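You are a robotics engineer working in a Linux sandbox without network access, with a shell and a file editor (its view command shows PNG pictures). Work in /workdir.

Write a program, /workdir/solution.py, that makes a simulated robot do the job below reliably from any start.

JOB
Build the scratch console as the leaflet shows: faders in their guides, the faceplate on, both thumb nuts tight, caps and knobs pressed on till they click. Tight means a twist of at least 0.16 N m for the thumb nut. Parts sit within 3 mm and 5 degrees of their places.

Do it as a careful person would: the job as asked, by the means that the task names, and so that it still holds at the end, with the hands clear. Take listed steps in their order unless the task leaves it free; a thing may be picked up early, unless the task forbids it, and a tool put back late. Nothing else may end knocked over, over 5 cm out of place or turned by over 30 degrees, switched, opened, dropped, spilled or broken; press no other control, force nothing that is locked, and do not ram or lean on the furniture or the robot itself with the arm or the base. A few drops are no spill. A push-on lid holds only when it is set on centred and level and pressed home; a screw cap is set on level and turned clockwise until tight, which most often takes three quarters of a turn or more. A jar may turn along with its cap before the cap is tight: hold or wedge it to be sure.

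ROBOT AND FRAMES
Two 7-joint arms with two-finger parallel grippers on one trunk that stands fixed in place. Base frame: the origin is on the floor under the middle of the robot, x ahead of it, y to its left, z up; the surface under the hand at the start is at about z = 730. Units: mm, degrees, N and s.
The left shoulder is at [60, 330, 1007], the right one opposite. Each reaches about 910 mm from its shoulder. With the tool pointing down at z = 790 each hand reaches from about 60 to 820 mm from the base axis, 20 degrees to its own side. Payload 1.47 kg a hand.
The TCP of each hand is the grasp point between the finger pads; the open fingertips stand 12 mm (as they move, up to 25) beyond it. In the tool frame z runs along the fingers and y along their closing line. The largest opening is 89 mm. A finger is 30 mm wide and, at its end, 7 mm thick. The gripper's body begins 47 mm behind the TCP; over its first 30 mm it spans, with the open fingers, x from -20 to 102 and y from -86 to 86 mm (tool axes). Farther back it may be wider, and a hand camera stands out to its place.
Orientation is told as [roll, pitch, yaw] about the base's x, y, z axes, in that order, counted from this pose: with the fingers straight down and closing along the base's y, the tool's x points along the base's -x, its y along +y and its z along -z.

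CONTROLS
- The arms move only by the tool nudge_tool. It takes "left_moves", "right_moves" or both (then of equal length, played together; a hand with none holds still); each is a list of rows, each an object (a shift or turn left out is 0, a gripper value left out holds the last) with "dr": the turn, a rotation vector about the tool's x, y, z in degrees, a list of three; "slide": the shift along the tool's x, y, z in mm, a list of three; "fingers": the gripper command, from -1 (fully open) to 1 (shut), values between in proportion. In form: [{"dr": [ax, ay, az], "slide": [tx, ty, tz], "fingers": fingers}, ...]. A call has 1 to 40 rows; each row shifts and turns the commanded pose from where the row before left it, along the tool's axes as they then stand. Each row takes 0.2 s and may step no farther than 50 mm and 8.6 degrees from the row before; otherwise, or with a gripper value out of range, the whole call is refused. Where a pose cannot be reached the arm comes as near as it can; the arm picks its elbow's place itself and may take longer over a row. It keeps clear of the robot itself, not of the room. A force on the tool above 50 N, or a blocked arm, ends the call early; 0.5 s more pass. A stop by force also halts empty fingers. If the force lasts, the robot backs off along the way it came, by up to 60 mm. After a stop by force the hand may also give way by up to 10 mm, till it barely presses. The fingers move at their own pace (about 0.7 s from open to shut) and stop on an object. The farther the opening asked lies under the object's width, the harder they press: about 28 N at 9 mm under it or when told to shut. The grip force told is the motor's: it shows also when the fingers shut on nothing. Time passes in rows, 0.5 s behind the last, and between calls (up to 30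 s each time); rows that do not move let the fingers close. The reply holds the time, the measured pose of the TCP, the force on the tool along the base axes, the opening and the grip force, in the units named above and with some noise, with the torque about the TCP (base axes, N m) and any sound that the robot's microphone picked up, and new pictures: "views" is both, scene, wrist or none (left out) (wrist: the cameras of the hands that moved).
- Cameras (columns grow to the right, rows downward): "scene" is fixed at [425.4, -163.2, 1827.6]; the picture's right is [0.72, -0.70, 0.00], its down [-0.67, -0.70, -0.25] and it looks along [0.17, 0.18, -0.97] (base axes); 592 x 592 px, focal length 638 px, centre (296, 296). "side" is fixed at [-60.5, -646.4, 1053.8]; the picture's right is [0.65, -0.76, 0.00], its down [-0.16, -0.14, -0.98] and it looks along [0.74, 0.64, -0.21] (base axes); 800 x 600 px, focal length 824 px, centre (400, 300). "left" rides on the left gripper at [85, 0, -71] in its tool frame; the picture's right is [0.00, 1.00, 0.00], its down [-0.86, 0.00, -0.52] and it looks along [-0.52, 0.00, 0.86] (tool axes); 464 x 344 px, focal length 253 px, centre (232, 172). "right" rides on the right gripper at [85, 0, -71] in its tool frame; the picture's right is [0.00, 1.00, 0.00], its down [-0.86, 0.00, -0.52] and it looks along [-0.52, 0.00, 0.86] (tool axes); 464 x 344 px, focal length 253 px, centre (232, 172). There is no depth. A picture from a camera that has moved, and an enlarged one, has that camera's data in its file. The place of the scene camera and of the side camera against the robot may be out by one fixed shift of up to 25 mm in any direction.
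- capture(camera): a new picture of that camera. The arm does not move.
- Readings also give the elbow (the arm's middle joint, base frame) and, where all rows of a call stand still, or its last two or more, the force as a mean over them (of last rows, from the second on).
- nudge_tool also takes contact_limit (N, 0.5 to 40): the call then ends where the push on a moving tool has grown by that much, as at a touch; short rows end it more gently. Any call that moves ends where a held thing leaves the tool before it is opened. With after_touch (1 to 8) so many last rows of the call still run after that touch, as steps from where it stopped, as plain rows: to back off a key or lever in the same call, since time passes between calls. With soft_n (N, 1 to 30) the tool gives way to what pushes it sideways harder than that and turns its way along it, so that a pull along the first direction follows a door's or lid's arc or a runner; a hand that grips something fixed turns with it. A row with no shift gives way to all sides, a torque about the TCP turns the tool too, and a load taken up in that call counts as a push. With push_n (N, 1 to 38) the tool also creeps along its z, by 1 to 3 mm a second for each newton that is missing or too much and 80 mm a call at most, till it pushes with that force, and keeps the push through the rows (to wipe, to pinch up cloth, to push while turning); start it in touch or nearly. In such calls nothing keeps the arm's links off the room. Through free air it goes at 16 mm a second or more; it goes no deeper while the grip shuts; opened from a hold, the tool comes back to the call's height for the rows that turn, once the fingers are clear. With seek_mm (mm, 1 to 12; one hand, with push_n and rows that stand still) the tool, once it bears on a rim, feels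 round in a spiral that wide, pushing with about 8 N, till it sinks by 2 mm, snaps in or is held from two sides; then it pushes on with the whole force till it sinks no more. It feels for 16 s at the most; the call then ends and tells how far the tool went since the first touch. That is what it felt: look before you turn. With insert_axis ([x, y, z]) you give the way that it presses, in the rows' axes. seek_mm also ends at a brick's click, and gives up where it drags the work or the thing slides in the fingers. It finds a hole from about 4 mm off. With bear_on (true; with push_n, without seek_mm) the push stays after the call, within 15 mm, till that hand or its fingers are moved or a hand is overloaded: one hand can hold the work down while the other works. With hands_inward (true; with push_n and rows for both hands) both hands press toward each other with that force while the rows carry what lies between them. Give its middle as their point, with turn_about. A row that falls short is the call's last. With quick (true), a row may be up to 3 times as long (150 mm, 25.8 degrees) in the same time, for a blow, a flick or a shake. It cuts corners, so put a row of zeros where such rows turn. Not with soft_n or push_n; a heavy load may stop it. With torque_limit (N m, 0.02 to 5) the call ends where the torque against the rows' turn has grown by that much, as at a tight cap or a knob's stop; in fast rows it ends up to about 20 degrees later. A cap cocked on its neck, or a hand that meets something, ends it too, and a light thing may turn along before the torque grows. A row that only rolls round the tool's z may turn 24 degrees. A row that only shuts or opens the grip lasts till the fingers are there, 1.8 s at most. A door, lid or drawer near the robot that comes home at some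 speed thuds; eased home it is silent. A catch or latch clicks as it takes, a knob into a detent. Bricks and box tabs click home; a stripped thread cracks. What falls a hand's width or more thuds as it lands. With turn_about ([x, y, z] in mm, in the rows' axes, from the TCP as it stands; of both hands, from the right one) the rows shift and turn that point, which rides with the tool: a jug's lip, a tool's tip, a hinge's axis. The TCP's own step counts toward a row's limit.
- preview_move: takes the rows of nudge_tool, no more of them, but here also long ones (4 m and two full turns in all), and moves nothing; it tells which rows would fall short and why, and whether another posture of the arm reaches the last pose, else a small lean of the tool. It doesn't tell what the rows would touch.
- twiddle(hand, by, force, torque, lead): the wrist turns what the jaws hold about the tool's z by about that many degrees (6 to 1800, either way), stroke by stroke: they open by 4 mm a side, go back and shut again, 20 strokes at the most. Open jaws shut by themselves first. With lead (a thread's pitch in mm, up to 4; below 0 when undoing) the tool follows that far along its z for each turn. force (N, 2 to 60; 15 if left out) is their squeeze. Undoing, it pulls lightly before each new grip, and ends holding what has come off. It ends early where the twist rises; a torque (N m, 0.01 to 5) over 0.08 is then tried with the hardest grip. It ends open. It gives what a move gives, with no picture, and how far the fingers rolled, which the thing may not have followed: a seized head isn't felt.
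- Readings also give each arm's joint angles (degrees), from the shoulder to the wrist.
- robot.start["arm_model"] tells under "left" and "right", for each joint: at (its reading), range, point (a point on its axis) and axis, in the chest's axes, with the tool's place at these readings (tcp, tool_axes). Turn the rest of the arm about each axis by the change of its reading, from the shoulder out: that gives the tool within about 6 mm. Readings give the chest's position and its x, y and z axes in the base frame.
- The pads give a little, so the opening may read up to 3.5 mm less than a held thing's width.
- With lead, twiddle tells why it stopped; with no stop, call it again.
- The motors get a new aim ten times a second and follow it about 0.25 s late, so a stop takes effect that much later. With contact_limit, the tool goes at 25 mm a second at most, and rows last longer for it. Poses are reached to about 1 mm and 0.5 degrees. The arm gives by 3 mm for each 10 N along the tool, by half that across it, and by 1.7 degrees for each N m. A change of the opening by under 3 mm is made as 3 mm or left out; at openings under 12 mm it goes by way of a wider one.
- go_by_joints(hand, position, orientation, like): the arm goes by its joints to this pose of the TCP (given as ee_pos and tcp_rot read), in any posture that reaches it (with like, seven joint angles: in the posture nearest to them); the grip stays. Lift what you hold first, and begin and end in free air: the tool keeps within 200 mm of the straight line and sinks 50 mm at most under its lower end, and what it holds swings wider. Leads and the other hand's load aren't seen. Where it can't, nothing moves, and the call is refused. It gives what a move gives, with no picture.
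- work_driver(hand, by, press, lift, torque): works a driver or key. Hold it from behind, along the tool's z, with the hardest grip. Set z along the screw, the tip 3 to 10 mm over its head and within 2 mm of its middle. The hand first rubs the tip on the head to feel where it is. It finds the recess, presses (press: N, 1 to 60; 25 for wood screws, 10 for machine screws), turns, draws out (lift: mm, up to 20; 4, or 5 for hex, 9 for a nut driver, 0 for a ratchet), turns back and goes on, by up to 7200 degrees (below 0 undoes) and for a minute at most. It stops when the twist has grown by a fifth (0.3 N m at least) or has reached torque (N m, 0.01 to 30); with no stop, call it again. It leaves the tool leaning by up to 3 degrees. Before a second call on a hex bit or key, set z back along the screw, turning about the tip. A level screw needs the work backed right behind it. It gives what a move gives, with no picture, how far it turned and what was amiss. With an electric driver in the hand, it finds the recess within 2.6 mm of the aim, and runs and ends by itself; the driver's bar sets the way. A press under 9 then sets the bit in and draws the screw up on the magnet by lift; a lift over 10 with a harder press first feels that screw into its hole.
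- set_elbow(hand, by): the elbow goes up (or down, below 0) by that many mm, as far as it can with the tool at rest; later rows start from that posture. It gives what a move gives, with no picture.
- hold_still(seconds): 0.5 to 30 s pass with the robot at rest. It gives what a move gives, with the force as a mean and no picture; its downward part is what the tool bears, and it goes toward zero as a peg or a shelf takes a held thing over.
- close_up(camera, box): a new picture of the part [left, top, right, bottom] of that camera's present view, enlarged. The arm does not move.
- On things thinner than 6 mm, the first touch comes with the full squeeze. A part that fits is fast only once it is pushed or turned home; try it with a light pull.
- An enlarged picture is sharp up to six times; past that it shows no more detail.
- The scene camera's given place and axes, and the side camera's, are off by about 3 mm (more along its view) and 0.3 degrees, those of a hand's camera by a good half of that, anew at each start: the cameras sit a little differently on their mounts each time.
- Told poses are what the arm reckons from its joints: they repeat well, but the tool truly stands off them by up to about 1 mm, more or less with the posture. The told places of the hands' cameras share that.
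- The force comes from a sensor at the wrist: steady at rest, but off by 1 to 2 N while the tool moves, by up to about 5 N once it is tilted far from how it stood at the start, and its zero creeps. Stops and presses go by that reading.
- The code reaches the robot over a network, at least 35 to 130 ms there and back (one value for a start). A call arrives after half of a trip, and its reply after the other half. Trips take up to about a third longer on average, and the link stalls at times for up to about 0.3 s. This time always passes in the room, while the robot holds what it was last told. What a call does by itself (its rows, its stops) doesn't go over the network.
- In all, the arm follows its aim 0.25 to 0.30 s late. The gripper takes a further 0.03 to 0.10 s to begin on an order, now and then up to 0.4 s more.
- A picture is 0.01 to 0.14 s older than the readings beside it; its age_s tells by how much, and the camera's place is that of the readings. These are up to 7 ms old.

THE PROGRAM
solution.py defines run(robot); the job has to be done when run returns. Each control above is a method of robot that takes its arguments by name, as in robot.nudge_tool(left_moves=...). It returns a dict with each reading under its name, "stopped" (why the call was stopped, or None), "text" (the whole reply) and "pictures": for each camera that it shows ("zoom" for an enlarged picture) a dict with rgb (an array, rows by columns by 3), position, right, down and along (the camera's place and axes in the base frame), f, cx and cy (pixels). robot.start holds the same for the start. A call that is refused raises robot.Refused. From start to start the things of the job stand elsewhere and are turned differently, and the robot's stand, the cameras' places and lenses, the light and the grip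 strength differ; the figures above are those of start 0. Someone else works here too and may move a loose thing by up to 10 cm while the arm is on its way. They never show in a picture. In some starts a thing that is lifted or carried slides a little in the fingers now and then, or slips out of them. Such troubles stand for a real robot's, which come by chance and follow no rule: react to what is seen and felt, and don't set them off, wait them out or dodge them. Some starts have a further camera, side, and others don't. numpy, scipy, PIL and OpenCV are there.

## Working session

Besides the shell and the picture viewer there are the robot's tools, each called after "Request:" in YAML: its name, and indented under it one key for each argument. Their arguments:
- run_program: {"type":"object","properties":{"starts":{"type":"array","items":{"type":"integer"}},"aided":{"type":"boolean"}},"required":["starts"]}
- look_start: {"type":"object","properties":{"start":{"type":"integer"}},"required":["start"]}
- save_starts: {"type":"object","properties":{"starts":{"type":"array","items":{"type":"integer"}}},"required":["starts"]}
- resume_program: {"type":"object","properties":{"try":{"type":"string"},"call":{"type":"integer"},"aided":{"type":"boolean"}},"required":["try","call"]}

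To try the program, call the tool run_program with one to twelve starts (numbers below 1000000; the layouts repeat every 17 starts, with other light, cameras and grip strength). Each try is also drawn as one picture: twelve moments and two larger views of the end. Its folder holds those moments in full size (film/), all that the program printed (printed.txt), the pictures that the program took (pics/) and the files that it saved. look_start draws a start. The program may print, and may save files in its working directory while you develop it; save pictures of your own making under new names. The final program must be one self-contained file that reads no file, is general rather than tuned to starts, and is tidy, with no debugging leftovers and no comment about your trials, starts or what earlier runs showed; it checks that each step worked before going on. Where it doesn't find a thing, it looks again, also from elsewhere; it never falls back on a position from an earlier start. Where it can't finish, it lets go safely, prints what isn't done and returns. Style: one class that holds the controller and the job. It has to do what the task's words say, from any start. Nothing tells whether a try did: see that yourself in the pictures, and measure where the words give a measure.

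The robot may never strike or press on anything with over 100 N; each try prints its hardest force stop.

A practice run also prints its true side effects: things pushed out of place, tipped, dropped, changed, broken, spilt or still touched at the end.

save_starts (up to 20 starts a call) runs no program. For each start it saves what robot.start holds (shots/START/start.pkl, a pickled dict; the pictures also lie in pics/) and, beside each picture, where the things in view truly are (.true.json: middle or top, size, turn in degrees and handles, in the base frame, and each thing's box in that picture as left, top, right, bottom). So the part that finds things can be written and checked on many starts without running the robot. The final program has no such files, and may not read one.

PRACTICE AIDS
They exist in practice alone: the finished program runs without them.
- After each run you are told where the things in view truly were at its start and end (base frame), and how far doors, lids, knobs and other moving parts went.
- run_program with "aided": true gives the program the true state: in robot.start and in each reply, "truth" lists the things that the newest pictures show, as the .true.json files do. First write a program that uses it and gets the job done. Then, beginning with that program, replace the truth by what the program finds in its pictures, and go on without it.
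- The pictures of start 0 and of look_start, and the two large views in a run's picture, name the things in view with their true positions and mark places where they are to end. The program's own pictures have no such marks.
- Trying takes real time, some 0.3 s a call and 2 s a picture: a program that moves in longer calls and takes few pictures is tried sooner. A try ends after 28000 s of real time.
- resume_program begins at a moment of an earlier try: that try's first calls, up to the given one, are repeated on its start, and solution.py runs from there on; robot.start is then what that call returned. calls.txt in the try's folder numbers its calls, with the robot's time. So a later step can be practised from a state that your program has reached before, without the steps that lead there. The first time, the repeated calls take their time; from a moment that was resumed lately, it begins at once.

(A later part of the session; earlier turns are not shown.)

```bash
cd /workdir && ls && wc -l src/*.py && cat dev/build.sh dev/footer.py
```

```text
dev
pics
runs
shots
solution.py
src
start0
tmp
  296 src/a_model.py
  374 src/b_vision.py
  971 src/c_console.py
 1641 total
#!/bin/bash
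# dev/build.sh        -> final file;  dev/build.sh dev [extra.py] -> with the logging footer
cd /workdir
cat src/a_model.py src/b_vision.py src/c_*.py > solution.py
if [ "$1" = dev ]; then
  echo "
_LOUD = 'survey find_console calibrate fit fetch pick put_down move_aside inspect haul present enter_place press_with_fingertips tighten sitting resume recover reset_posture put_console_back study look_down'.split()" >> solution.py
  cat dev/footer.py >> solution.py
  [ -n "$2" ] && cat "$2" >> solution.py
fi
python3 -c "import ast;ast.parse(open('solution.py').read())"


# ======================= DEV FOOTER (never in the final file) =======================
import time as _t, pickle as _p, traceback as _tb, os as _os
from PIL import Image as _I
np.set_printoptions(suppress=True, precision=1, linewidth=200)
_LOG = open('log.txt', 'w'); _D = [0]; _C = [None]; _N = [0]
def _log(*a): print('  ' * _D[0] + ' '.join(str(x) for x in a), file=_LOG, flush=True)
def _s(x):
    if isinstance(x, np.ndarray) and x.shape == (4, 4):
        up = np.degrees(np.arccos(min(1, abs(x[2, 2]))))
        return '<%.1f %.1f %.1f x%.0f%s>' % (*x[:3, 3], bearing(x[:3, 0] if up < 70 else x[:3, 2]), ' t%.0f' % up if up > 1.5 else '')
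    if isinstance(x, SimpleNamespace):
        d = vars(x)
        if 'rgb' in d: return 'view%d' % d.get('n', -1)
        if 'up' in d: return 'grasp(%s w%.0f o%.0f)' % (_s(x.tool), x.width, d.get('opening', 0))
        if 'place' in d: return x.kind
        if 'T' in d: return '%s%s%s' % (d.get('kind', ''), _s(x.T), ' %.2f/%.0f' % (x.share, x.merit) if 'share' in d else '')
        return 'ns'
    if isinstance(x, (tuple, list)): return '(' + ','.join(_s(y) for y in x[:4]) + ')'
    if isinstance(x, float): return '%.2f' % x
    return str(x)
def _state(c):
    return '@%s F%s o%.1f t%.0f' % (_s(c.tool()), np.array(c.read('ft_force')), c.read('opening'), c.now['clock'])
def _wrap(name, quiet=False):
    f = getattr(Console, name)
    def g(self, *a, **k):
        if not quiet: _log(name, *[_s(x) for x in a], k or '')
        _D[0] += 1; t0 = _t.process_time()
        try:
            r = f(self, *a, **k)
        except Exception as e:
            _D[0] -= 1
            if not getattr(e, 'seen', 0):
                e.seen = 1; _log('!!', name, repr(e), _state(self), self.read('joint angles'))
                print('!! t%.0f %s: %s' % (self.now['clock'], name, str(e)[:90]))
                if not isinstance(e, RuntimeError): _log(_tb.format_exc())
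            raise
        _D[0] -= 1; dt = _t.process_time() - t0
        if quiet == 'state': _log(name, *[_s(x) for x in a], '->', _s(r), _state(self))
        elif quiet == 'joints': _log(name, *[_s(x) for x in a], _state(self), np.round(self.read('joint angles')).astype(int))
        elif quiet or r is not None: _log(name, '->', _s(r), 'cpu%.1f' % dt if dt > 1 else '')
        return r
    setattr(Console, name, g)
for _n in _LOUD:
    if hasattr(Console, _n): _wrap(_n)
for _n in ('feel', 'grip'): _wrap(_n, 'state')
for _n in ('travel', 'swing'): _wrap(_n, 'joints')
for _n in ('fitting_grasp', 'moving_plan', 'placing', 'fit_console', 'check_hold', 'height', 'find'): _wrap(_n, True)
_P = [0]; _press = Console.press
def _pressd(self, *a):
    _P[0] = 1
    try: return _press(self, *a)
    finally: _P[0] = 0
Console.press = _pressd
_cmd = Console.command
def _command(self, control, **a):
    _C[0] = self; r = _cmd(self, control, **a); _N[0] += 1
    known = ('clock', 'left_', 'right_', 'chest', 'truth', 'stops so far', 'left joints', 'right joints')
    ex = [l[:110] for l in r['text'].split('\n') if l.strip() and not l.startswith(known) and 'as was asked' not in l]
    if control not in ('capture', 'close_up') and (ex or 'seek_mm' in a or _P[0]): _log('>> call', _N[0], ex, _state(self))
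    self.truth = r.get('truth') or getattr(self, 'truth', None)
    return r
Console.command = _command
_V = []
_view = Console.view
def _viewd(self, *a, **k):
    v = _view(self, *a, **k); v.n = len(_V); v.fits = []; v.meta = dict(hand=self.hand, wood=self.wood.get(self.hand), console=self.console, done=len(self.done), truth=getattr(self, 'truth', None), tool=self.tool(), opening=self.read('opening')); _V.append(v); return v
Console.view = _viewd
_hold = Console.check_hold
def _holdd(self):
    _Q[0] += 1
    try: r = _hold(self)
    finally: _Q[0] -= 1
    support([_V[-1]], SHAPES[self.held.kind], self.tool() @ self.held.hold); return r
Console.check_hold = _holdd
_refine, _support, _recognise = refine, support, recognise
_Q = [0]
def support(views, pieces, T):
    r = _support(views, pieces, T)
    if not _Q[0]:
        _log('support', _s(views), _s(T), '%.2f %.0f' % r)
        for v in views: v.fits.append((T, list(pieces)))
    return r
def refine(*a, **k):
    r = _refine(*a, **k)
    if k.get('mount'): _log('seat', r[1][:3, 3], np.round(turn_vector(r[1]), 2).tolist())
    return r
_locate = locate
def locate(*a, **k):
    _Q[0] += 1
    try: r = _locate(*a, **k)
    finally: _Q[0] -= 1
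    if not _Q[0] and r: _log('locate', _s(a[0]), _s(r[0])); a[0].fits.append((r[0].T, list(a[1])))
    return r
def recognise(view, wood, kinds, centre, radius, *a, **k):
    _Q[0] += 1
    try: r = _recognise(view, wood, kinds, centre, radius, *a, **k)
    finally: _Q[0] -= 1
    _log('recognise', _s(view), centre, '%.0f' % radius, '->', _s(r))
    if r: view.fits.append((r.T, SHAPES[r.kind]))
    return r
_run = run
def run(robot):
    t0 = _t.time()
    try: _run(robot)
    finally:
        out = []
        for v in _V:
            d = {k: x for k, x in vars(v).items() if k not in ('soft', 'screened', 'wood')}
            d['rgb'] = cv2.imencode('.png', v.rgb.astype(np.uint8))[1]; out.append(d)
        _p.dump(out, open('views.pkl', 'wb'))
        print('calls %d views %d clock %.0f cpu %.0f real %.0f' % (_N[0], len(_V), _C[0].now['clock'], _t.process_time(), _t.time() - t0))
```

```bash
cd /workdir && cat src/a_model.py
```

```text
"""Builds the scratch console: faders, faceplate, thumb nuts, fader caps and knobs.

Units are mm, degrees and N. A pose is a 4 x 4 matrix. A thing's own frame has its origin in the
middle of its underside, z up, and y along the line on which the fingers usually close.
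"""
import functools
import itertools
from types import SimpleNamespace

import cv2
import numpy as np
from numpy.lib.stride_tricks import sliding_window_view
from numpy.linalg import inv
from scipy.spatial.transform import Rotation

TABLE = 730.0
BOARD, GUIDE, RIM, DECK = 43.2, 54.3, 66.0, 68.0      # heights in the console
LEVER_TOP = SHAFT_TOP = 86.0
STUD_TOP = 76.6
CAP_SEAT, KNOB_SEAT = 72.0, 71.0
FULL_OPENING = 88.8
WRIST = 247.0                   # from the TCP back to the wrist
REACH = 685.0                   # from the shoulder, with the fingers straight down
MARGIN, GRAZE = 3.0, 0.7        # the least room round the hand, and under it on the table
GUIDES = [('channel fader', -8, 55, 0), ('channel fader', -8, -55, 0), ('crossfader', -84, 0, 90)]
STUDS = [(105, -80), (-105, 80)]
SHAFTS = [('filter knob', 78, 48), ('master knob', 78, 0), ('filter knob', 78, -48)]


# ---------------------------------------------------------------------------------------- poses

def wrap(angle, period=360):
    return (angle + period / 2) % period - period / 2


def unit(angle):
    return np.array([np.cos(np.radians(angle)), np.sin(np.radians(angle)), 0.0])


def bearing(vector):
    return np.degrees(np.arctan2(vector[1], vector[0]))


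def pose(x=0.0, y=0.0, z=0.0, yaw=0.0):
    T = np.eye(4)
    T[:3, 0], T[:3, 1], T[:3, 3] = unit(yaw), unit(yaw + 90), (x, y, z)
    return T


def turn(x=0.0, y=0.0, z=0.0):
    T = np.eye(4)
    T[:3, :3] = cv2.Rodrigues(np.radians([x, y, z], dtype=float))[0]
    return T


def turn_vector(T):
    return Rotation.from_matrix(T[:3, :3]).as_rotvec(degrees=True)


def apply(T, points):
    return np.asarray(points, float) @ T[:3, :3].T + T[:3, 3]


def raised(T, by):
    return pose(z=by) @ T


def tool_pose(point, heading, lean=0.0):
    """The tool with its camera toward `heading`; the fingertips swing that way by `lean`."""
    return pose(*point, heading) @ np.diag([1.0, -1, -1, 1]) @ turn(y=lean)


def heading_of(tool):
    return bearing(tool[:3, 1]) + 90


def angle_between(A, B):
    return np.degrees(np.arccos(np.clip(((A[:3, :3] * B[:3, :3]).sum() - 1) / 2, -1, 1)))


def distance(A, B):
    return np.linalg.norm(A[:3, 3] - B[:3, 3])


def levelling(T, centre):
    """The least turn about `centre` that sets one of a pose's axes upright."""
    up = T[:3, np.argmax(abs(T[2, :3]))]
    axis = np.cross(up * np.sign(up[2]), (0, 0, 1))
    sine = np.linalg.norm(axis) + 1e-12
    return pose(*centre) @ turn(*axis / sine * np.degrees(np.arcsin(sine))) @ pose(*-centre)


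def solve_arm(model, goal, joints):
    """The joint angles near `joints` that bring the tool to `goal` (chest frame), or None."""
    joints, free = np.array(joints, float), [0, 1, 3, 4, 5, 6]
    for _ in range(20):
        T, axes, points = np.eye(4), [], []
        for angle, axis, point in zip(joints - model['at'], model['axis'], model['point']):
            axes.append(T[:3, :3] @ axis)
            points.append(apply(T, point))
            link = turn(*np.multiply(axis, angle))
            link[:3, 3] = point - link[:3, :3] @ point
            T = T @ link
        tcp, rest = apply(T, model['tcp']), goal[:3, :3] @ model['tool_axes'] @ T[:3, :3].T
        error = np.r_[goal[:3, 3] - tcp, 200 * cv2.Rodrigues(rest)[0].ravel()]
        if np.linalg.norm(error) < 2:
            return joints
        slopes = np.c_[np.cross(axes, tcp - np.array(points)), 200 * np.array(axes)][free]
        change = np.degrees(np.linalg.solve(slopes @ slopes.T + 25 * np.eye(6), slopes @ error))
        joints[free] += change * min(1, 30 / abs(change).max())
    return None


# --------------------------------------------------------------------------------------- shapes

def piece(role, x, y, half_x, half_y, z0, z1, corner=0.0, bevel=0.0):
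    """An upright prism with rounded corners.

    Roles: a 'solid' is seen and is in the way, a 'block' is only in the way, a 'hull' and a
    'hole' are only seen, 'top' and 'bottom' are flat marks that face up or down.
    """
    return SimpleNamespace(role=role, centre=np.array([x, y, (z0 + z1) / 2]), corner=corner,
                           half=np.array([half_x, half_y, (z1 - z0) / 2]), bevel=bevel)


def disc(role, x, y, radius, z0, z1, bevel=0.0):
    return piece(role, x, y, radius, radius, z0, z1, radius, bevel)


def shifted(pieces, x, y, z, yaw=0):
    """The pieces moved within their frame; `yaw` is 0 or 90 and the pieces lie on their axis."""
    order = [1, 0, 2] if yaw else [0, 1, 2]
    return [SimpleNamespace(**{**vars(p), 'centre': p.centre[order] + (x, y, z),
                               'half': p.half[order]}) for p in pieces]


def fader_shape(length, width, slot):
    return [piece('solid', 0, 0, length - 0.3, width - 0.3, 0, 22),
            piece('top', 0, 0, slot, 1.7, 22, 22), piece('solid', 0, 0, 3, 1.25, 22, 42.8)]


def chassis_shape():
    pieces = [piece('hull', 0, 0, 125, 100, 0, RIM), piece('hole', 0, 0, 122, 97, BOARD, RIM),
              piece('block', 0, 0, 125, 100, 0, BOARD)]
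    for side in (-1, 1):
        pieces += [piece('block', side * 123.5, 0, 1.5, 100, 0, RIM),
                   piece('block', 0, side * 98.5, 125, 1.5, 0, RIM)]
    for kind, x, y, yaw in GUIDES:
        length, width = SHAPES[kind][0].half[:2] + 3.6
        pieces += shifted([piece('solid', 0, 0, length, width, BOARD, GUIDE)], x, y, 0, yaw)
    for _, x, y in SHAFTS:
        pieces += [piece('solid', x, y, 6.7, 6.7, BOARD, 64),
                   disc('solid', x, y, 3, 64, SHAFT_TOP, 1)]
    for x, y in STUDS:
        pieces += [disc('block', x, y, 6, BOARD, RIM), disc('solid', x, y, 3, RIM, STUD_TOP, 1)]
    return pieces


def plate_shape():
    pieces = [piece('solid', 0, 0, 125, 100, 0, 2), piece('solid', 0, 0, 34, 15, 2, 20, 1.5, 1.5)]
    for kind, x, y, yaw in GUIDES:
        pieces += shifted([piece('hole', 0, 0, 29.3 if yaw else 26.4, 2.75, 0, 2)], x, y, 0, yaw)
    pieces += [disc('hole', x, y, 4.3, 0, 2) for _, x, y in SHAFTS]
    return pieces + [disc('hole', x, y, 3.5, 0, 2) for x, y in STUDS]


def fingertip(opening):
    """How far the fingertips stand beyond the TCP."""
    return np.sqrt(55 ** 2 - (opening / 2 - 9) ** 2) - 29.9


def gripper_shape(opening):
    gap, tip = opening / 2, fingertip(opening)
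    pieces = [piece('block', 0, 0, 28, 53, -85, -45), piece('block', 0, 0, 38, 53, -155, -85),
              piece('block', 0, 0, 48, 48, -300, -155), piece('block', -43, 0, 13, 15, -118, -81),
              piece('block', 93, 0, 18, 13, -98, -65), piece('block', 57, 0, 20, 6, -125, -90)]
    knuckle = 58 + opening / 3
    for side in (-1, 1):
        for inner, outer, half_x, z0, z1 in ((gap, gap + 7, 15, tip - 10, tip),
                                             (gap, gap + 14, 15, tip - 42, tip - 10),
                                             (gap - 8, gap + 30, 14, tip - 56, tip - 42),
                                             (gap - 8, knuckle, 12, tip - 95, tip - 56)):
            pieces.append(piece('block', 0, side * (inner + outer) / 2, half_x,
                                (outer - inner) / 2, z0, z1))
    return pieces


CAP = [piece('solid', 0, 0, 6.1, 11, 0, 19, 1.5, 1.5), piece('top', 0, 0, 0.8, 9.5, 19, 19),
       piece('bottom', 0, 0, 3.4, 1.55, 0, 0)]
KNOB = [disc('solid', 0, 0, 10.4, 0, 17.4), disc('solid', 0, 0, 9, 19.4, 20),
        disc('top', 0, 0, 6.6, 20, 20), disc('bottom', 0, 0, 3.2, 0, 0)]
NUT = [disc('solid', 0, 0, 12.1, 6.5, 17), disc('solid', 0, 0, 8, 0, 6.5),
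       disc('top', 0, 0, 10.8, 18, 18), disc('bottom', 0, 0, 3.2, 0, 0)]
SHAPES = {'channel fader': fader_shape(39, 12, 26), 'crossfader': fader_shape(46, 14, 29),
          'channel cap': CAP, 'crossfader cap': CAP, 'filter knob': KNOB, 'master knob': KNOB,
          'thumb nut': NUT, 'faceplate': plate_shape()}
SHAPES['chassis'] = chassis_shape()


def solids(pieces):
    return [p for p in pieces if p.role in ('solid', 'block')]


def outline(p, step):
    """Points round a piece's cross-section, and their outward normals."""
    points, normals = [], []
    core = p.half[:2] - p.corner
    for side in range(4):
        normal, along = unit(90 * side)[:2].round(), unit(90 * side + 90)[:2].round()
        reach, span = abs(normal) @ core, abs(along) @ core
        count = int(np.ceil(2 * span / step))
        for t in (np.arange(count) + 0.5) / max(count, 1) * 2 - 1:
            points.append(normal * (reach + p.corner) + along * span * t)
            normals.append(normal)
        count = int(np.ceil(p.corner * np.pi / 2 / step))
        for angle in (np.arange(count) + 0.5) / max(count, 1) * 90:
            normals.append(unit(90 * side + angle)[:2])
            points.append(normal * reach + along * span + normals[-1] * p.corner)
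    return np.array(points) + p.centre[:2], np.array(normals)


def skin(pieces, step=5.0):
    """Points that cover the surface of the solid pieces."""
    clouds = []
    for p in solids(pieces):
        axes = [np.linspace(-1, 1, min(int(np.ceil(2 * h / step)), 12) + 1) for h in p.half]
        grid = np.stack(np.meshgrid(*axes), -1).reshape(-1, 3)
        grid = grid[abs(grid).max(1) > 0.999] * p.half
        core = np.clip(grid[:, :2], p.corner - p.half[:2], p.half[:2] - p.corner)
        out = grid[:, :2] - core
        grid[:, :2] = core + out * np.minimum(1, p.corner / (np.hypot(*out.T) + 1e-9))[:, None]
        clouds.append(grid + p.centre)
    return np.concatenate(clouds)


@functools.cache
def gripper_skin(opening):
    return skin(gripper_shape(opening))


def clearance(points, things, limit=30.0):
    """The least distance, up to `limit`, from points to things, each given as (pose, pieces)."""
    least = limit
    for T, pieces in things:
        local = ((points - T[:3, 3]) @ T[:3, :3]).T.copy()
        low, high = local.min(1), local.max(1)
        for p in solids(pieces):
            if np.any(p.centre + p.half < low - least) or np.any(p.centre - p.half > high + least):
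                continue
            x, y, z = abs(local - p.centre[:, None]) - (p.half - (p.corner, p.corner, 0))[:, None]
            near = np.maximum(np.maximum(x, y) - p.corner, z) < least
            x, y, z = x[near], y[near], z[near]
            flat = np.hypot(x.clip(0), y.clip(0)) + np.maximum(x, y).clip(None, 0) - p.corner
            gap = np.hypot(flat.clip(0), z.clip(0)) + np.maximum(flat, z).clip(None, 0)
            least = gap.min(initial=least)
    return least


def resting_poses(kind):
    """The ways a part can rest on a level surface, with the turn after which each looks alike."""
    main = SHAPES[kind][0]
    if kind in ('faceplate', 'chassis'):
        ways = [(turn(), 360)]
    elif kind.endswith('fader'):
        ways = [(turn(), 180), (turn(x=90), 360)]
    elif main.corner == main.half[0]:
        ways = [(turn(), 0), (turn(x=180), 0), (turn(y=90), 360)]
    else:
        ways = [(turn(), 180), (turn(x=180), 180), (turn(y=90), 360), (turn(x=90), 360)]
    return [(set_on_level(kind, R), period) for R, period in ways]


def set_on_level(kind, R):
    """A part turned by R, moved so that it rests on z = 0 with its middle over the origin."""
    points = apply(R, SKINS[kind])
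    return pose(*-apply(R, SHAPES[kind][0].centre)[:2], -points[:, 2].min()) @ R


def make_step(kind, x, y, yaw, seat, entry):
    """A part's place in the console; it meets its guide, stud or shaft at the height `entry`."""
    return SimpleNamespace(kind=kind, place=pose(x, y, seat, yaw), travel=entry - seat,
                           pieces=shifted(SHAPES[kind], x, y, seat, yaw))


SKINS = {kind: skin(pieces, 3.0) for kind, pieces in SHAPES.items()}
RESTS = {kind: resting_poses(kind) for kind in SHAPES}
HANDLES = {kind: SHAPES[kind][:1] for kind in SHAPES}
HANDLES.update({kind: solids(SHAPES[kind]) for kind in ('channel fader', 'crossfader')},
               faceplate=SHAPES['faceplate'][1:2])
CAP_FOR = {'channel fader': 'channel cap', 'crossfader': 'crossfader cap'}
STEPS = ([make_step(*guide, BOARD, GUIDE) for guide in GUIDES]
         + [make_step('faceplate', 0, 0, 0, RIM, SHAFT_TOP)]
         + [make_step('thumb nut', x, y, 0, DECK, STUD_TOP) for x, y in STUDS]
         + [make_step(CAP_FOR[kind], *place, CAP_SEAT, LEVER_TOP) for kind, *place in GUIDES]
         + [make_step(*shaft, 0, KNOB_SEAT, SHAFT_TOP) for shaft in SHAFTS])
SMALL_KINDS = [kind for kind in SHAPES if kind not in ('faceplate', 'chassis')]
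```

```bash
cd /workdir && cat src/b_vision.py
```

```text
# --------------------------------------------------------------------------------------- vision

def make_view(rgb, T, f, cx, cy, screens=()):
    """A picture from a camera at pose T; `screens` are things that may hide what is sought."""
    rgb = np.asarray(rgb, np.float32)
    view = SimpleNamespace(rgb=rgb, soft=cv2.GaussianBlur(np.sqrt(rgb + 10), (0, 0), 0.9), T=T,
                           f=f, centre=np.array([cx, cy]), screens=list(screens))
    view.screened = silhouette(view, screens, 1.0)
    return view


def project(view, points):
    local = (np.asarray(points, float) - view.T[:3, 3]) @ view.T[:3, :3]
    return view.centre + view.f * local[..., :2] / np.maximum(local[..., 2:], 1.0)


def rays(view, pixels):
    flat = (np.asarray(pixels, float) - view.centre) / view.f
    return np.concatenate([flat, np.ones_like(flat[..., :1])], -1) @ view.T[:3, :3].T


def on_level(view, pixels, z):
    ray = rays(view, pixels)
    return view.T[:3, 3] + ray * (z - view.T[2, 3]) / np.minimum(ray[..., 2:], -1e-3)


def in_picture(view, pixels, margin=3):
    size = np.array(view.rgb.shape[1::-1])
    return np.all((pixels > margin) & (pixels < size - margin), -1)


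def sample(image, pixels):
    pixels = (pixels - 0.5).astype(np.float32)
    return cv2.remap(image, pixels[..., 0], pixels[..., 1], cv2.INTER_LINEAR,
                     borderMode=cv2.BORDER_REPLICATE)


def hidden(points, eye, things, swell=0.0):
    """Which points have one of the things between them and the eye."""
    out = np.zeros(len(points), bool)
    for T, pieces in things:
        start = (points - T[:3, 3]) @ T[:3, :3]
        way = (eye - points) @ T[:3, :3] + 1e-9
        for p in solids(pieces):
            half = p.half - 0.25 - 0.45 * p.bevel + swell
            a, b = (p.centre - half - start) / way, (p.centre + half - start) / way
            near, far = np.maximum(np.minimum(a, b).max(1), 0), np.maximum(a, b).min(1)
            hit = (near < far) & (near < 0.8)
            if p.corner == p.half[0]:
                off, flat = (start - p.centre)[:, :2], way[:, :2]
                closest = np.clip(-(off * flat).sum(1) / (flat ** 2).sum(1), near, far)
                hit &= np.hypot(*(off + closest[:, None] * flat).T) < half[0]
            out |= hit
    return out


def piece_edges(p, eye, step):
    """Points and directions of the edges that a piece shows to an eye in its frame."""
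    flat, normal = outline(p, step)
    z0, z1 = p.centre[2] - p.half[2], p.centre[2] + p.half[2]
    ahead = ((eye[:2] - flat) * normal).sum(1)
    facing = ahead > 0
    along = np.c_[-normal[:, 1], normal[:, 0], 0 * ahead]
    if p.role in ('top', 'bottom', 'hole'):
        shown = np.full(len(flat), eye[2] < z0 if p.role == 'bottom' else eye[2] > z1)
        return np.c_[flat, np.where(facing, z1, z0)][shown], along[shown]
    points, directions = [], []
    for z, up in ((z1, 1), (z0, -1)):
        above = (eye[2] - z) * up
        shown = facing != (above > 0)
        slant = np.hypot(ahead, above)
        inward, down = p.bevel * (1 - abs(above) / slant), p.bevel * (1 - abs(ahead) / slant)
        points.append(np.c_[flat - normal * inward[:, None], z - up * down][shown])
        directions.append(along[shown])
    count = int((z1 - z0 - 2 * p.bevel) / step)
    heights = z0 + p.bevel + (np.arange(count) + 0.5) * (z1 - z0 - 2 * p.bevel) / max(count, 1)
    for signs in itertools.product((-1, 1), repeat=2):
        core = p.centre[:2] + signs * (p.half[:2] - p.corner)
        sight = (eye[:2] - core) * signs
        if sight[0] * sight[1] < 0:
            spot = core + p.corner * abs(sight[::-1]) * signs / np.hypot(*sight)
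            points.append(np.c_[np.tile(spot, (count, 1)), heights])
            directions.append(np.tile([0.0, 0, 1], (count, 1)))
    return np.concatenate(points), np.concatenate(directions)


def edges(pieces, T, view, step):
    """The edges of a thing at pose T that a view should show, in the base frame."""
    eye = view.T[:3, 3]
    found = [piece_edges(p, (eye - T[:3, 3]) @ T[:3, :3], step) for p in pieces
             if p.role != 'block']
    points = apply(T, np.concatenate([f[0] for f in found]))
    directions = np.concatenate([f[1] for f in found]) @ T[:3, :3].T
    shown = ~hidden(points, eye, [(T, pieces)]) & ~hidden(points, eye, view.screens, 1.0)
    return points[shown], directions[shown]


def match(view, points, directions, span):
    """Seeks each edge point in the picture, up to `span` mm to either side.

    Gives the points in view, how far each lies from the edge that was found, the direction in
    which that is measured, and how plain that edge is (0 to 1).
    """
    pixels = project(view, points)
    tangent = project(view, points + 0.1 * directions) - pixels
    scale = np.maximum((points - view.T[:3, 3]) @ view.T[:3, 2], 1.0) / view.f
    length = np.hypot(*tangent.T)
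    keep = in_picture(view, pixels) & (length * scale > 0.03)
    if not keep.any():
        return np.zeros((0, 3)), np.zeros(0), np.zeros((0, 3)), np.zeros(0)
    points, pixels, scale = points[keep], pixels[keep], scale[keep]
    tangent = tangent[keep] / length[keep, None]
    normal = tangent[:, ::-1] * (1, -1)
    reach = max(1.5, span / np.median(scale))
    steps = np.arange(-np.ceil(reach) - 1, np.ceil(reach) + 1.01, 0.5)
    line = pixels[:, None] + steps[:, None] * normal[:, None]
    profile = sum(sample(view.soft, line + k * tangent[:, None]) for k in (-1.5, 0, 1.5)) / 3
    slope = np.linalg.norm(profile[:, 2:] - profile[:, :-2], axis=2)
    peaks = slope[:, 1:-1] * (slope[:, 1:-1] >= slope[:, 2:]) * (slope[:, 1:-1] > slope[:, :-2])
    best = (np.sqrt(peaks) * np.exp(-(steps[2:-2] / reach) ** 2)).argmax(1)
    rows = np.arange(len(best))
    a, b, c = (slope[rows, best + k] for k in range(3))
    offset = steps[best + 2] + np.clip(0.25 * (a - c) / np.minimum(a - 2 * b + c, -1e-6), -0.5, 0.5)
    found = pixels + offset[:, None] * normal
    across = np.cross(rays(view, found), rays(view, found + tangent))
    across /= np.linalg.norm(across, axis=1, keepdims=True)
    plain = np.clip(peaks[rows, best] / 0.25 - 0.5, 0, 1)
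    return points, ((points - view.T[:3, 3]) * across).sum(1), across, plain


def grain(view, T):
    """The size of one pixel at a pose."""
    return distance(T, view.T) / view.f


def refine(views, pieces, T, freedom, spans, axes=np.eye(3), mount=None):
    """Fits a thing's pose to the edges in the views.

    `freedom` holds the likely size of its three shifts and three turns, along `axes`. With
    `mount`, the same for the camera's seat on the hand, that is fitted too and the views follow.
    Gives the pose and the change of the seat.
    """
    sigma = np.r_[freedom, np.zeros(6) if mount is None else mount] + 1e-6
    total, seat = np.zeros(12), np.eye(4)
    for span in spans:
        rows, gaps, weights = [], [], []
        middle = apply(T, pieces[0].centre)
        for view in views:
            size = grain(view, T)
            points, gap, across, plain = match(view, *edges(pieces, T, view, 4 * size), span)
            eye, camera = view.T[:3, 3], view.T[:3, :3]
            rows.append(np.c_[across @ axes, np.radians(np.cross(points - middle, across)) @ axes,
                              -across @ camera, -np.radians(np.cross(points - eye, across)) @ camera])
            gaps.append(gap)
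            weights.append(plain)
        rows, gaps, weights = (np.concatenate(a) for a in (rows, gaps, weights))
        change = np.zeros(12)
        for width in (span, span / 2, span / 3, span / 4, span / 4):
            w = weights / (width ** 2 + (gaps + rows @ change) ** 2) / 10
            change = -np.linalg.solve(rows.T * w @ rows + np.diag(sigma ** -2),
                                      rows.T * w @ gaps + total / sigma ** 2)
        total += change
        T = pose(*middle + axes @ change[:3]) @ turn(*axes @ change[3:6]) @ pose(*-middle) @ T
        if mount is not None:
            move = pose(*change[6:9]) @ turn(*change[9:])
            seat = seat @ move
            for view in views:
                view.T = view.T @ move
    return T, seat


def support(views, pieces, T):
    """The share of a thing's edges that the views bear out, and the length of its edges in view."""
    good = length = 0.0
    for view in views:
        size = grain(view, T)
        slack = max(0.55, 0.8 * size)
        _, gap, _, plain = match(view, *edges(pieces, T, view, 3 * size), 2 * slack)
        good += 3 * size * (plain * np.exp(-(gap / slack) ** 4)).sum()
        length += 3 * size * len(gap)
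    return good / max(length, 1e-6), length


def search(view, pieces, rest, period, centre, radius):
    """The likeliest poses of a thing that rests as `rest` within `radius` of `centre`."""
    size = np.linalg.norm(pieces[0].half[:2]) + pieces[0].half[2]
    cell = max(size / 30, 1.2 * grain(view, pose(*centre)))
    reach, rim = int(radius / cell), int((1.4 * size + 25) / cell)
    middle = centre + apply(rest, pieces[0].centre) + (0, 0, abs(rest[2, :3]) @ pieces[0].half)
    top = middle[2]
    ticks = np.arange(-reach - rim, reach + rim + 1) * cell
    grid = middle + np.stack(np.meshgrid(ticks, ticks, [0.0], indexing='ij'), -1)[:, :, 0]
    pixels = project(view, grid)
    blur = 0.5 * cell / grain(view, pose(*middle))
    flat = sample(cv2.GaussianBlur(view.soft, (0, 0), blur), pixels)
    gx, gy = np.gradient(flat, axis=(0, 1))
    answers = []
    for angle in np.radians(np.arange(12) * 15):
        across = np.linalg.norm(gx * np.cos(angle) + gy * np.sin(angle), axis=2)
        along = np.linalg.norm(gy * np.cos(angle) - gx * np.sin(angle), axis=2)
        answer = np.maximum(across - 2 * along, 0)
        answer = cv2.dilate((answer / (answer + 0.3)).astype(np.float32), np.ones((2, 2)))
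        answers.append(np.where(in_picture(view, pixels, 0), answer - 0.35, np.float32(0)))
    windows = sliding_window_view(np.array(answers), (2 * reach + 1,) * 2, axis=(1, 2))
    bare = SimpleNamespace(T=view.T, screens=[])
    found = []
    for yaw in np.arange(0, max(period, 1), min(15, np.degrees(2.5 * cell / size))):
        points, directions = edges(pieces, pose(*centre, yaw) @ rest, bare, 2.5 * cell)
        spots = on_level(view, project(view, points), top)
        ahead = on_level(view, project(view, points + 0.1 * directions), top) - spots
        slots = np.round(np.degrees(np.arctan2(ahead[:, 1], ahead[:, 0])) / 15 + 6).astype(int) % 12
        i, j = np.clip(np.round((spots - middle)[:, :2] / cell).astype(int) + rim, 0, 2 * rim).T
        votes = windows[slots, i, j].sum(0)
        best = np.unravel_index(votes.argmax(), votes.shape)
        shift = (np.array(best) - reach - 0.5) * cell
        found.append((votes[best] * cell, pose(*centre + np.r_[shift, 0], yaw) @ rest))
    return sorted(found, key=lambda f: -f[0]), cell


def fit_pose(views, pieces, T, freedom, spans, axes=np.eye(3)):
    """A fitted pose with the share of its edges that is borne out, and its merit as a find."""
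    T, _ = refine(views, pieces, T, freedom, spans, axes)
    share, length = support(views, pieces, T)
    return SimpleNamespace(T=T, share=share, merit=(share - 0.5) * length)


def fit_level(view, pieces, T, span, period=360):
    """Fits a thing that rests on a level surface."""
    spans = np.geomspace(span, max(0.5, 0.6 * grain(view, T)), 5)
    rise = pieces[0].half.max() / 50
    return fit_pose([view], pieces, T, (30, 30, rise, 0, 0, 20 if period else 0), spans)


def locate(view, pieces, rests, centre, radius):
    """Fits of a thing that rests within `radius` of `centre` on a level surface, best first."""
    fits = []
    for rest, period in rests:
        guesses, cell = search(view, pieces, rest, period, centre, radius)
        tried = []
        for _, T in guesses[:12]:
            if len(tried) < 2 and all(angle_between(T, other) > 40 for other in tried):
                tried.append(T)
                fits.append(fit_level(view, pieces, T, 3 * cell, period))
    return sorted(fits, key=lambda fit: -fit.merit)


def polygon_mask(view, points):
    mask = np.zeros(view.rgb.shape[:2], np.uint8)
    pixels = np.clip(project(view, points) - 0.5, -20000, 20000).round().astype(np.int32)
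    return cv2.fillConvexPoly(mask, cv2.convexHull(pixels), 1) > 0


def silhouette(view, things, swell=0.0):
    """The pixels that the things cover."""
    mask = np.zeros(view.rgb.shape[:2], bool)
    for T, pieces in things:
        for p in solids(pieces):
            core, rim = p.half[:2] - p.corner, p.corner + swell
            ring = np.array([np.sign(u) * core + rim * u for u in
                             (unit(angle)[:2] for angle in np.arange(15, 360, 30))])
            points = apply(T, np.concatenate([np.c_[ring, np.full(12, side * (p.half[2] + swell))]
                                              for side in (-1, 1)]) + p.centre)
            if ((points - view.T[:3, 3]) @ view.T[:3, 2]).min() > 5:
                mask |= polygon_mask(view, points)
    return mask


def tones(view):
    """The redness, yellowness and brightness of each pixel, on a log scale."""
    red, green, blue = np.log(cv2.GaussianBlur(view.rgb, (0, 0), 0.8) + 8).transpose(2, 0, 1)
    return np.dstack([red - green, green - blue, green])


def wood_tone(view):
    tone = tones(view)
    return np.median(tone[np.all(tone > (0.0, 0.15, np.log(50)), -1)], axis=0)


def is_wood(tone):
    """Which pixels show the table; here and below, tones are counted from that of its wood."""
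    return (abs(tone[..., 0]) < 0.06) & (abs(tone[..., 1]) < 0.14) & (tone[..., 2] > -1.0)


def is_board(tone):
    return (tone[..., 0] < -0.4) & (tone[..., 1] > -0.3)


def has_colours_of(kind, view, wood, T):
    """Whether the view shows the colours of a kind of part where one at pose T would be."""
    tone = tones(view) - wood
    shape = silhouette(view, [(T, SHAPES[kind])])
    rim = silhouette(view, [(T, SHAPES[kind])], 8.0) & ~shape & ~view.screened
    inner = tone[shape & ~view.screened]
    if len(inner) < 20 or is_wood(inner).mean() > 0.5 or is_board(inner).mean() > 0.35:
        return False
    red, yellow = inner[:, 0] + 0.11, inner[:, 1] + 0.37
    hue = np.degrees(np.arctan2(yellow, red))[(np.hypot(red, yellow) > 0.6) | (red > 0.35)]
    counts = np.histogram(hue, (-25, 25, 62, 100))[0]
    if counts.max() > 0.12 * len(inner):
        return kind == ('crossfader cap', 'master knob', 'thumb nut')[counts.argmax()]
    around = np.median(tone[rim, 2]) if rim.any() else 0.0
    dark, light = np.percentile(inner[:, 2], (15, 70)) - around
    return {'filter knob': dark < -0.5, 'channel cap': light > -0.75}.get(
        kind, kind.endswith(('fader', 'plate')))


def recognise(view, wood, kinds, centre, radius):
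    """The part of one of these kinds that best explains the edges and colours near a point."""
    fits = [SimpleNamespace(kind=kind, **vars(fit)) for kind in kinds
            for fit in locate(view, SHAPES[kind], RESTS[kind], centre, radius) if fit.share > 0.55]
    return next((fit for fit in sorted(fits, key=lambda fit: -fit.merit)
                 if has_colours_of(fit.kind, view, wood, fit.T)), None)


def patches(view, mask):
    """The patches of a mask as they lie on the table: middle, area, radius, and whether whole."""
    mask = opened(mask, 3).astype(np.uint8)
    screened = cv2.dilate(view.screened.astype(np.uint8), np.ones((5, 5), np.uint8))
    for contour in cv2.findContours(mask, cv2.RETR_EXTERNAL, cv2.CHAIN_APPROX_NONE)[0]:
        columns, rows = contour[:, 0].T
        pixels = contour[:, 0] + 0.5
        points = on_level(view, pixels, TABLE + 12)[:, :2].astype(np.float32)
        centre, radius = cv2.minEnclosingCircle(points)
        yield SimpleNamespace(
            centre=np.r_[centre, TABLE], area=cv2.contourArea(points), radius=radius,
            whole=in_picture(view, pixels).all() and not screened[rows, columns].any())


def opened(mask, size):
    kernel = np.ones((size, size), np.uint8)
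    return cv2.morphologyEx(mask.astype(np.uint8), cv2.MORPH_OPEN, kernel) > 0


def largest(mask):
    """The largest connected region of a mask."""
    count, labels, stats, _ = cv2.connectedComponentsWithStats(mask.astype(np.uint8))
    return labels == 1 + stats[1:, cv2.CC_STAT_AREA].argmax() if count > 1 else mask


def map_room(views, things, behind):
    """The table's outline and the fixed things round it, from views in which wood is marked.

    What covers the table beyond x = `behind`, and is none of the `things`, is the leaflet.
    """
    grid = np.stack(np.meshgrid(np.arange(100, 1200, 4), np.arange(-900, 900, 4), [TABLE],
                                indexing='ij'), -1)[:, :, 0]
    seen, wood = np.zeros((2,) + grid.shape[:2], bool)
    for view in views:
        pixels = project(view, grid)
        covered = view.screened | silhouette(view, things, 8.0)
        shown = in_picture(view, pixels) & (sample(covered.astype(np.float32), pixels) == 0)
        seen |= shown
        wood |= shown & (sample(view.wood.astype(np.float32), pixels) > 0.5)
    hull = cv2.convexHull(np.argwhere(opened(wood, 9))[:, ::-1].astype(np.int32))
    table = grid[hull[:, 0, 1], hull[:, 0, 0], :2].astype(np.float32)
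    low, high = table.min(0), table.max(0)
    room = [(pose(z=TABLE), [piece('block', 0, 0, 3000, 3000, -100, GRAZE - MARGIN),
                             piece('block', 0, low[1] - 250, 3000, 100, 0, 1000),
                             piece('block', high[0] + 200, 0, 100, 3000, 0, 1000)])]
    inside = cv2.fillConvexPoly(np.zeros(wood.shape, np.uint8), hull, 1) > 0
    covered = largest(opened(inside & seen & ~wood & (grid[..., 0] > behind), 7))
    columns = np.flatnonzero(covered.any(0))
    if len(columns) > 25:
        front = grid[covered.argmax(0)[columns], columns]
        depths = {yaw: front @ unit(yaw) for yaw in range(-45, 46)}
        feet = {yaw: front[depth < np.percentile(depth, 5) + 6] for yaw, depth in depths.items()}
        yaw = max(feet, key=lambda yaw: len(feet[yaw]) - 0.01 * abs(yaw))
        foot = feet[yaw]
        half = np.ptp(foot @ unit(yaw + 90)) / 2
        room.append((pose(*(foot[0] + foot[-1]) / 2, yaw) @ turn(y=17),
                     [piece('block', 60, 0, 63, max(half, 420 - half) + 5, -10, 275)]))
    return table, room
```

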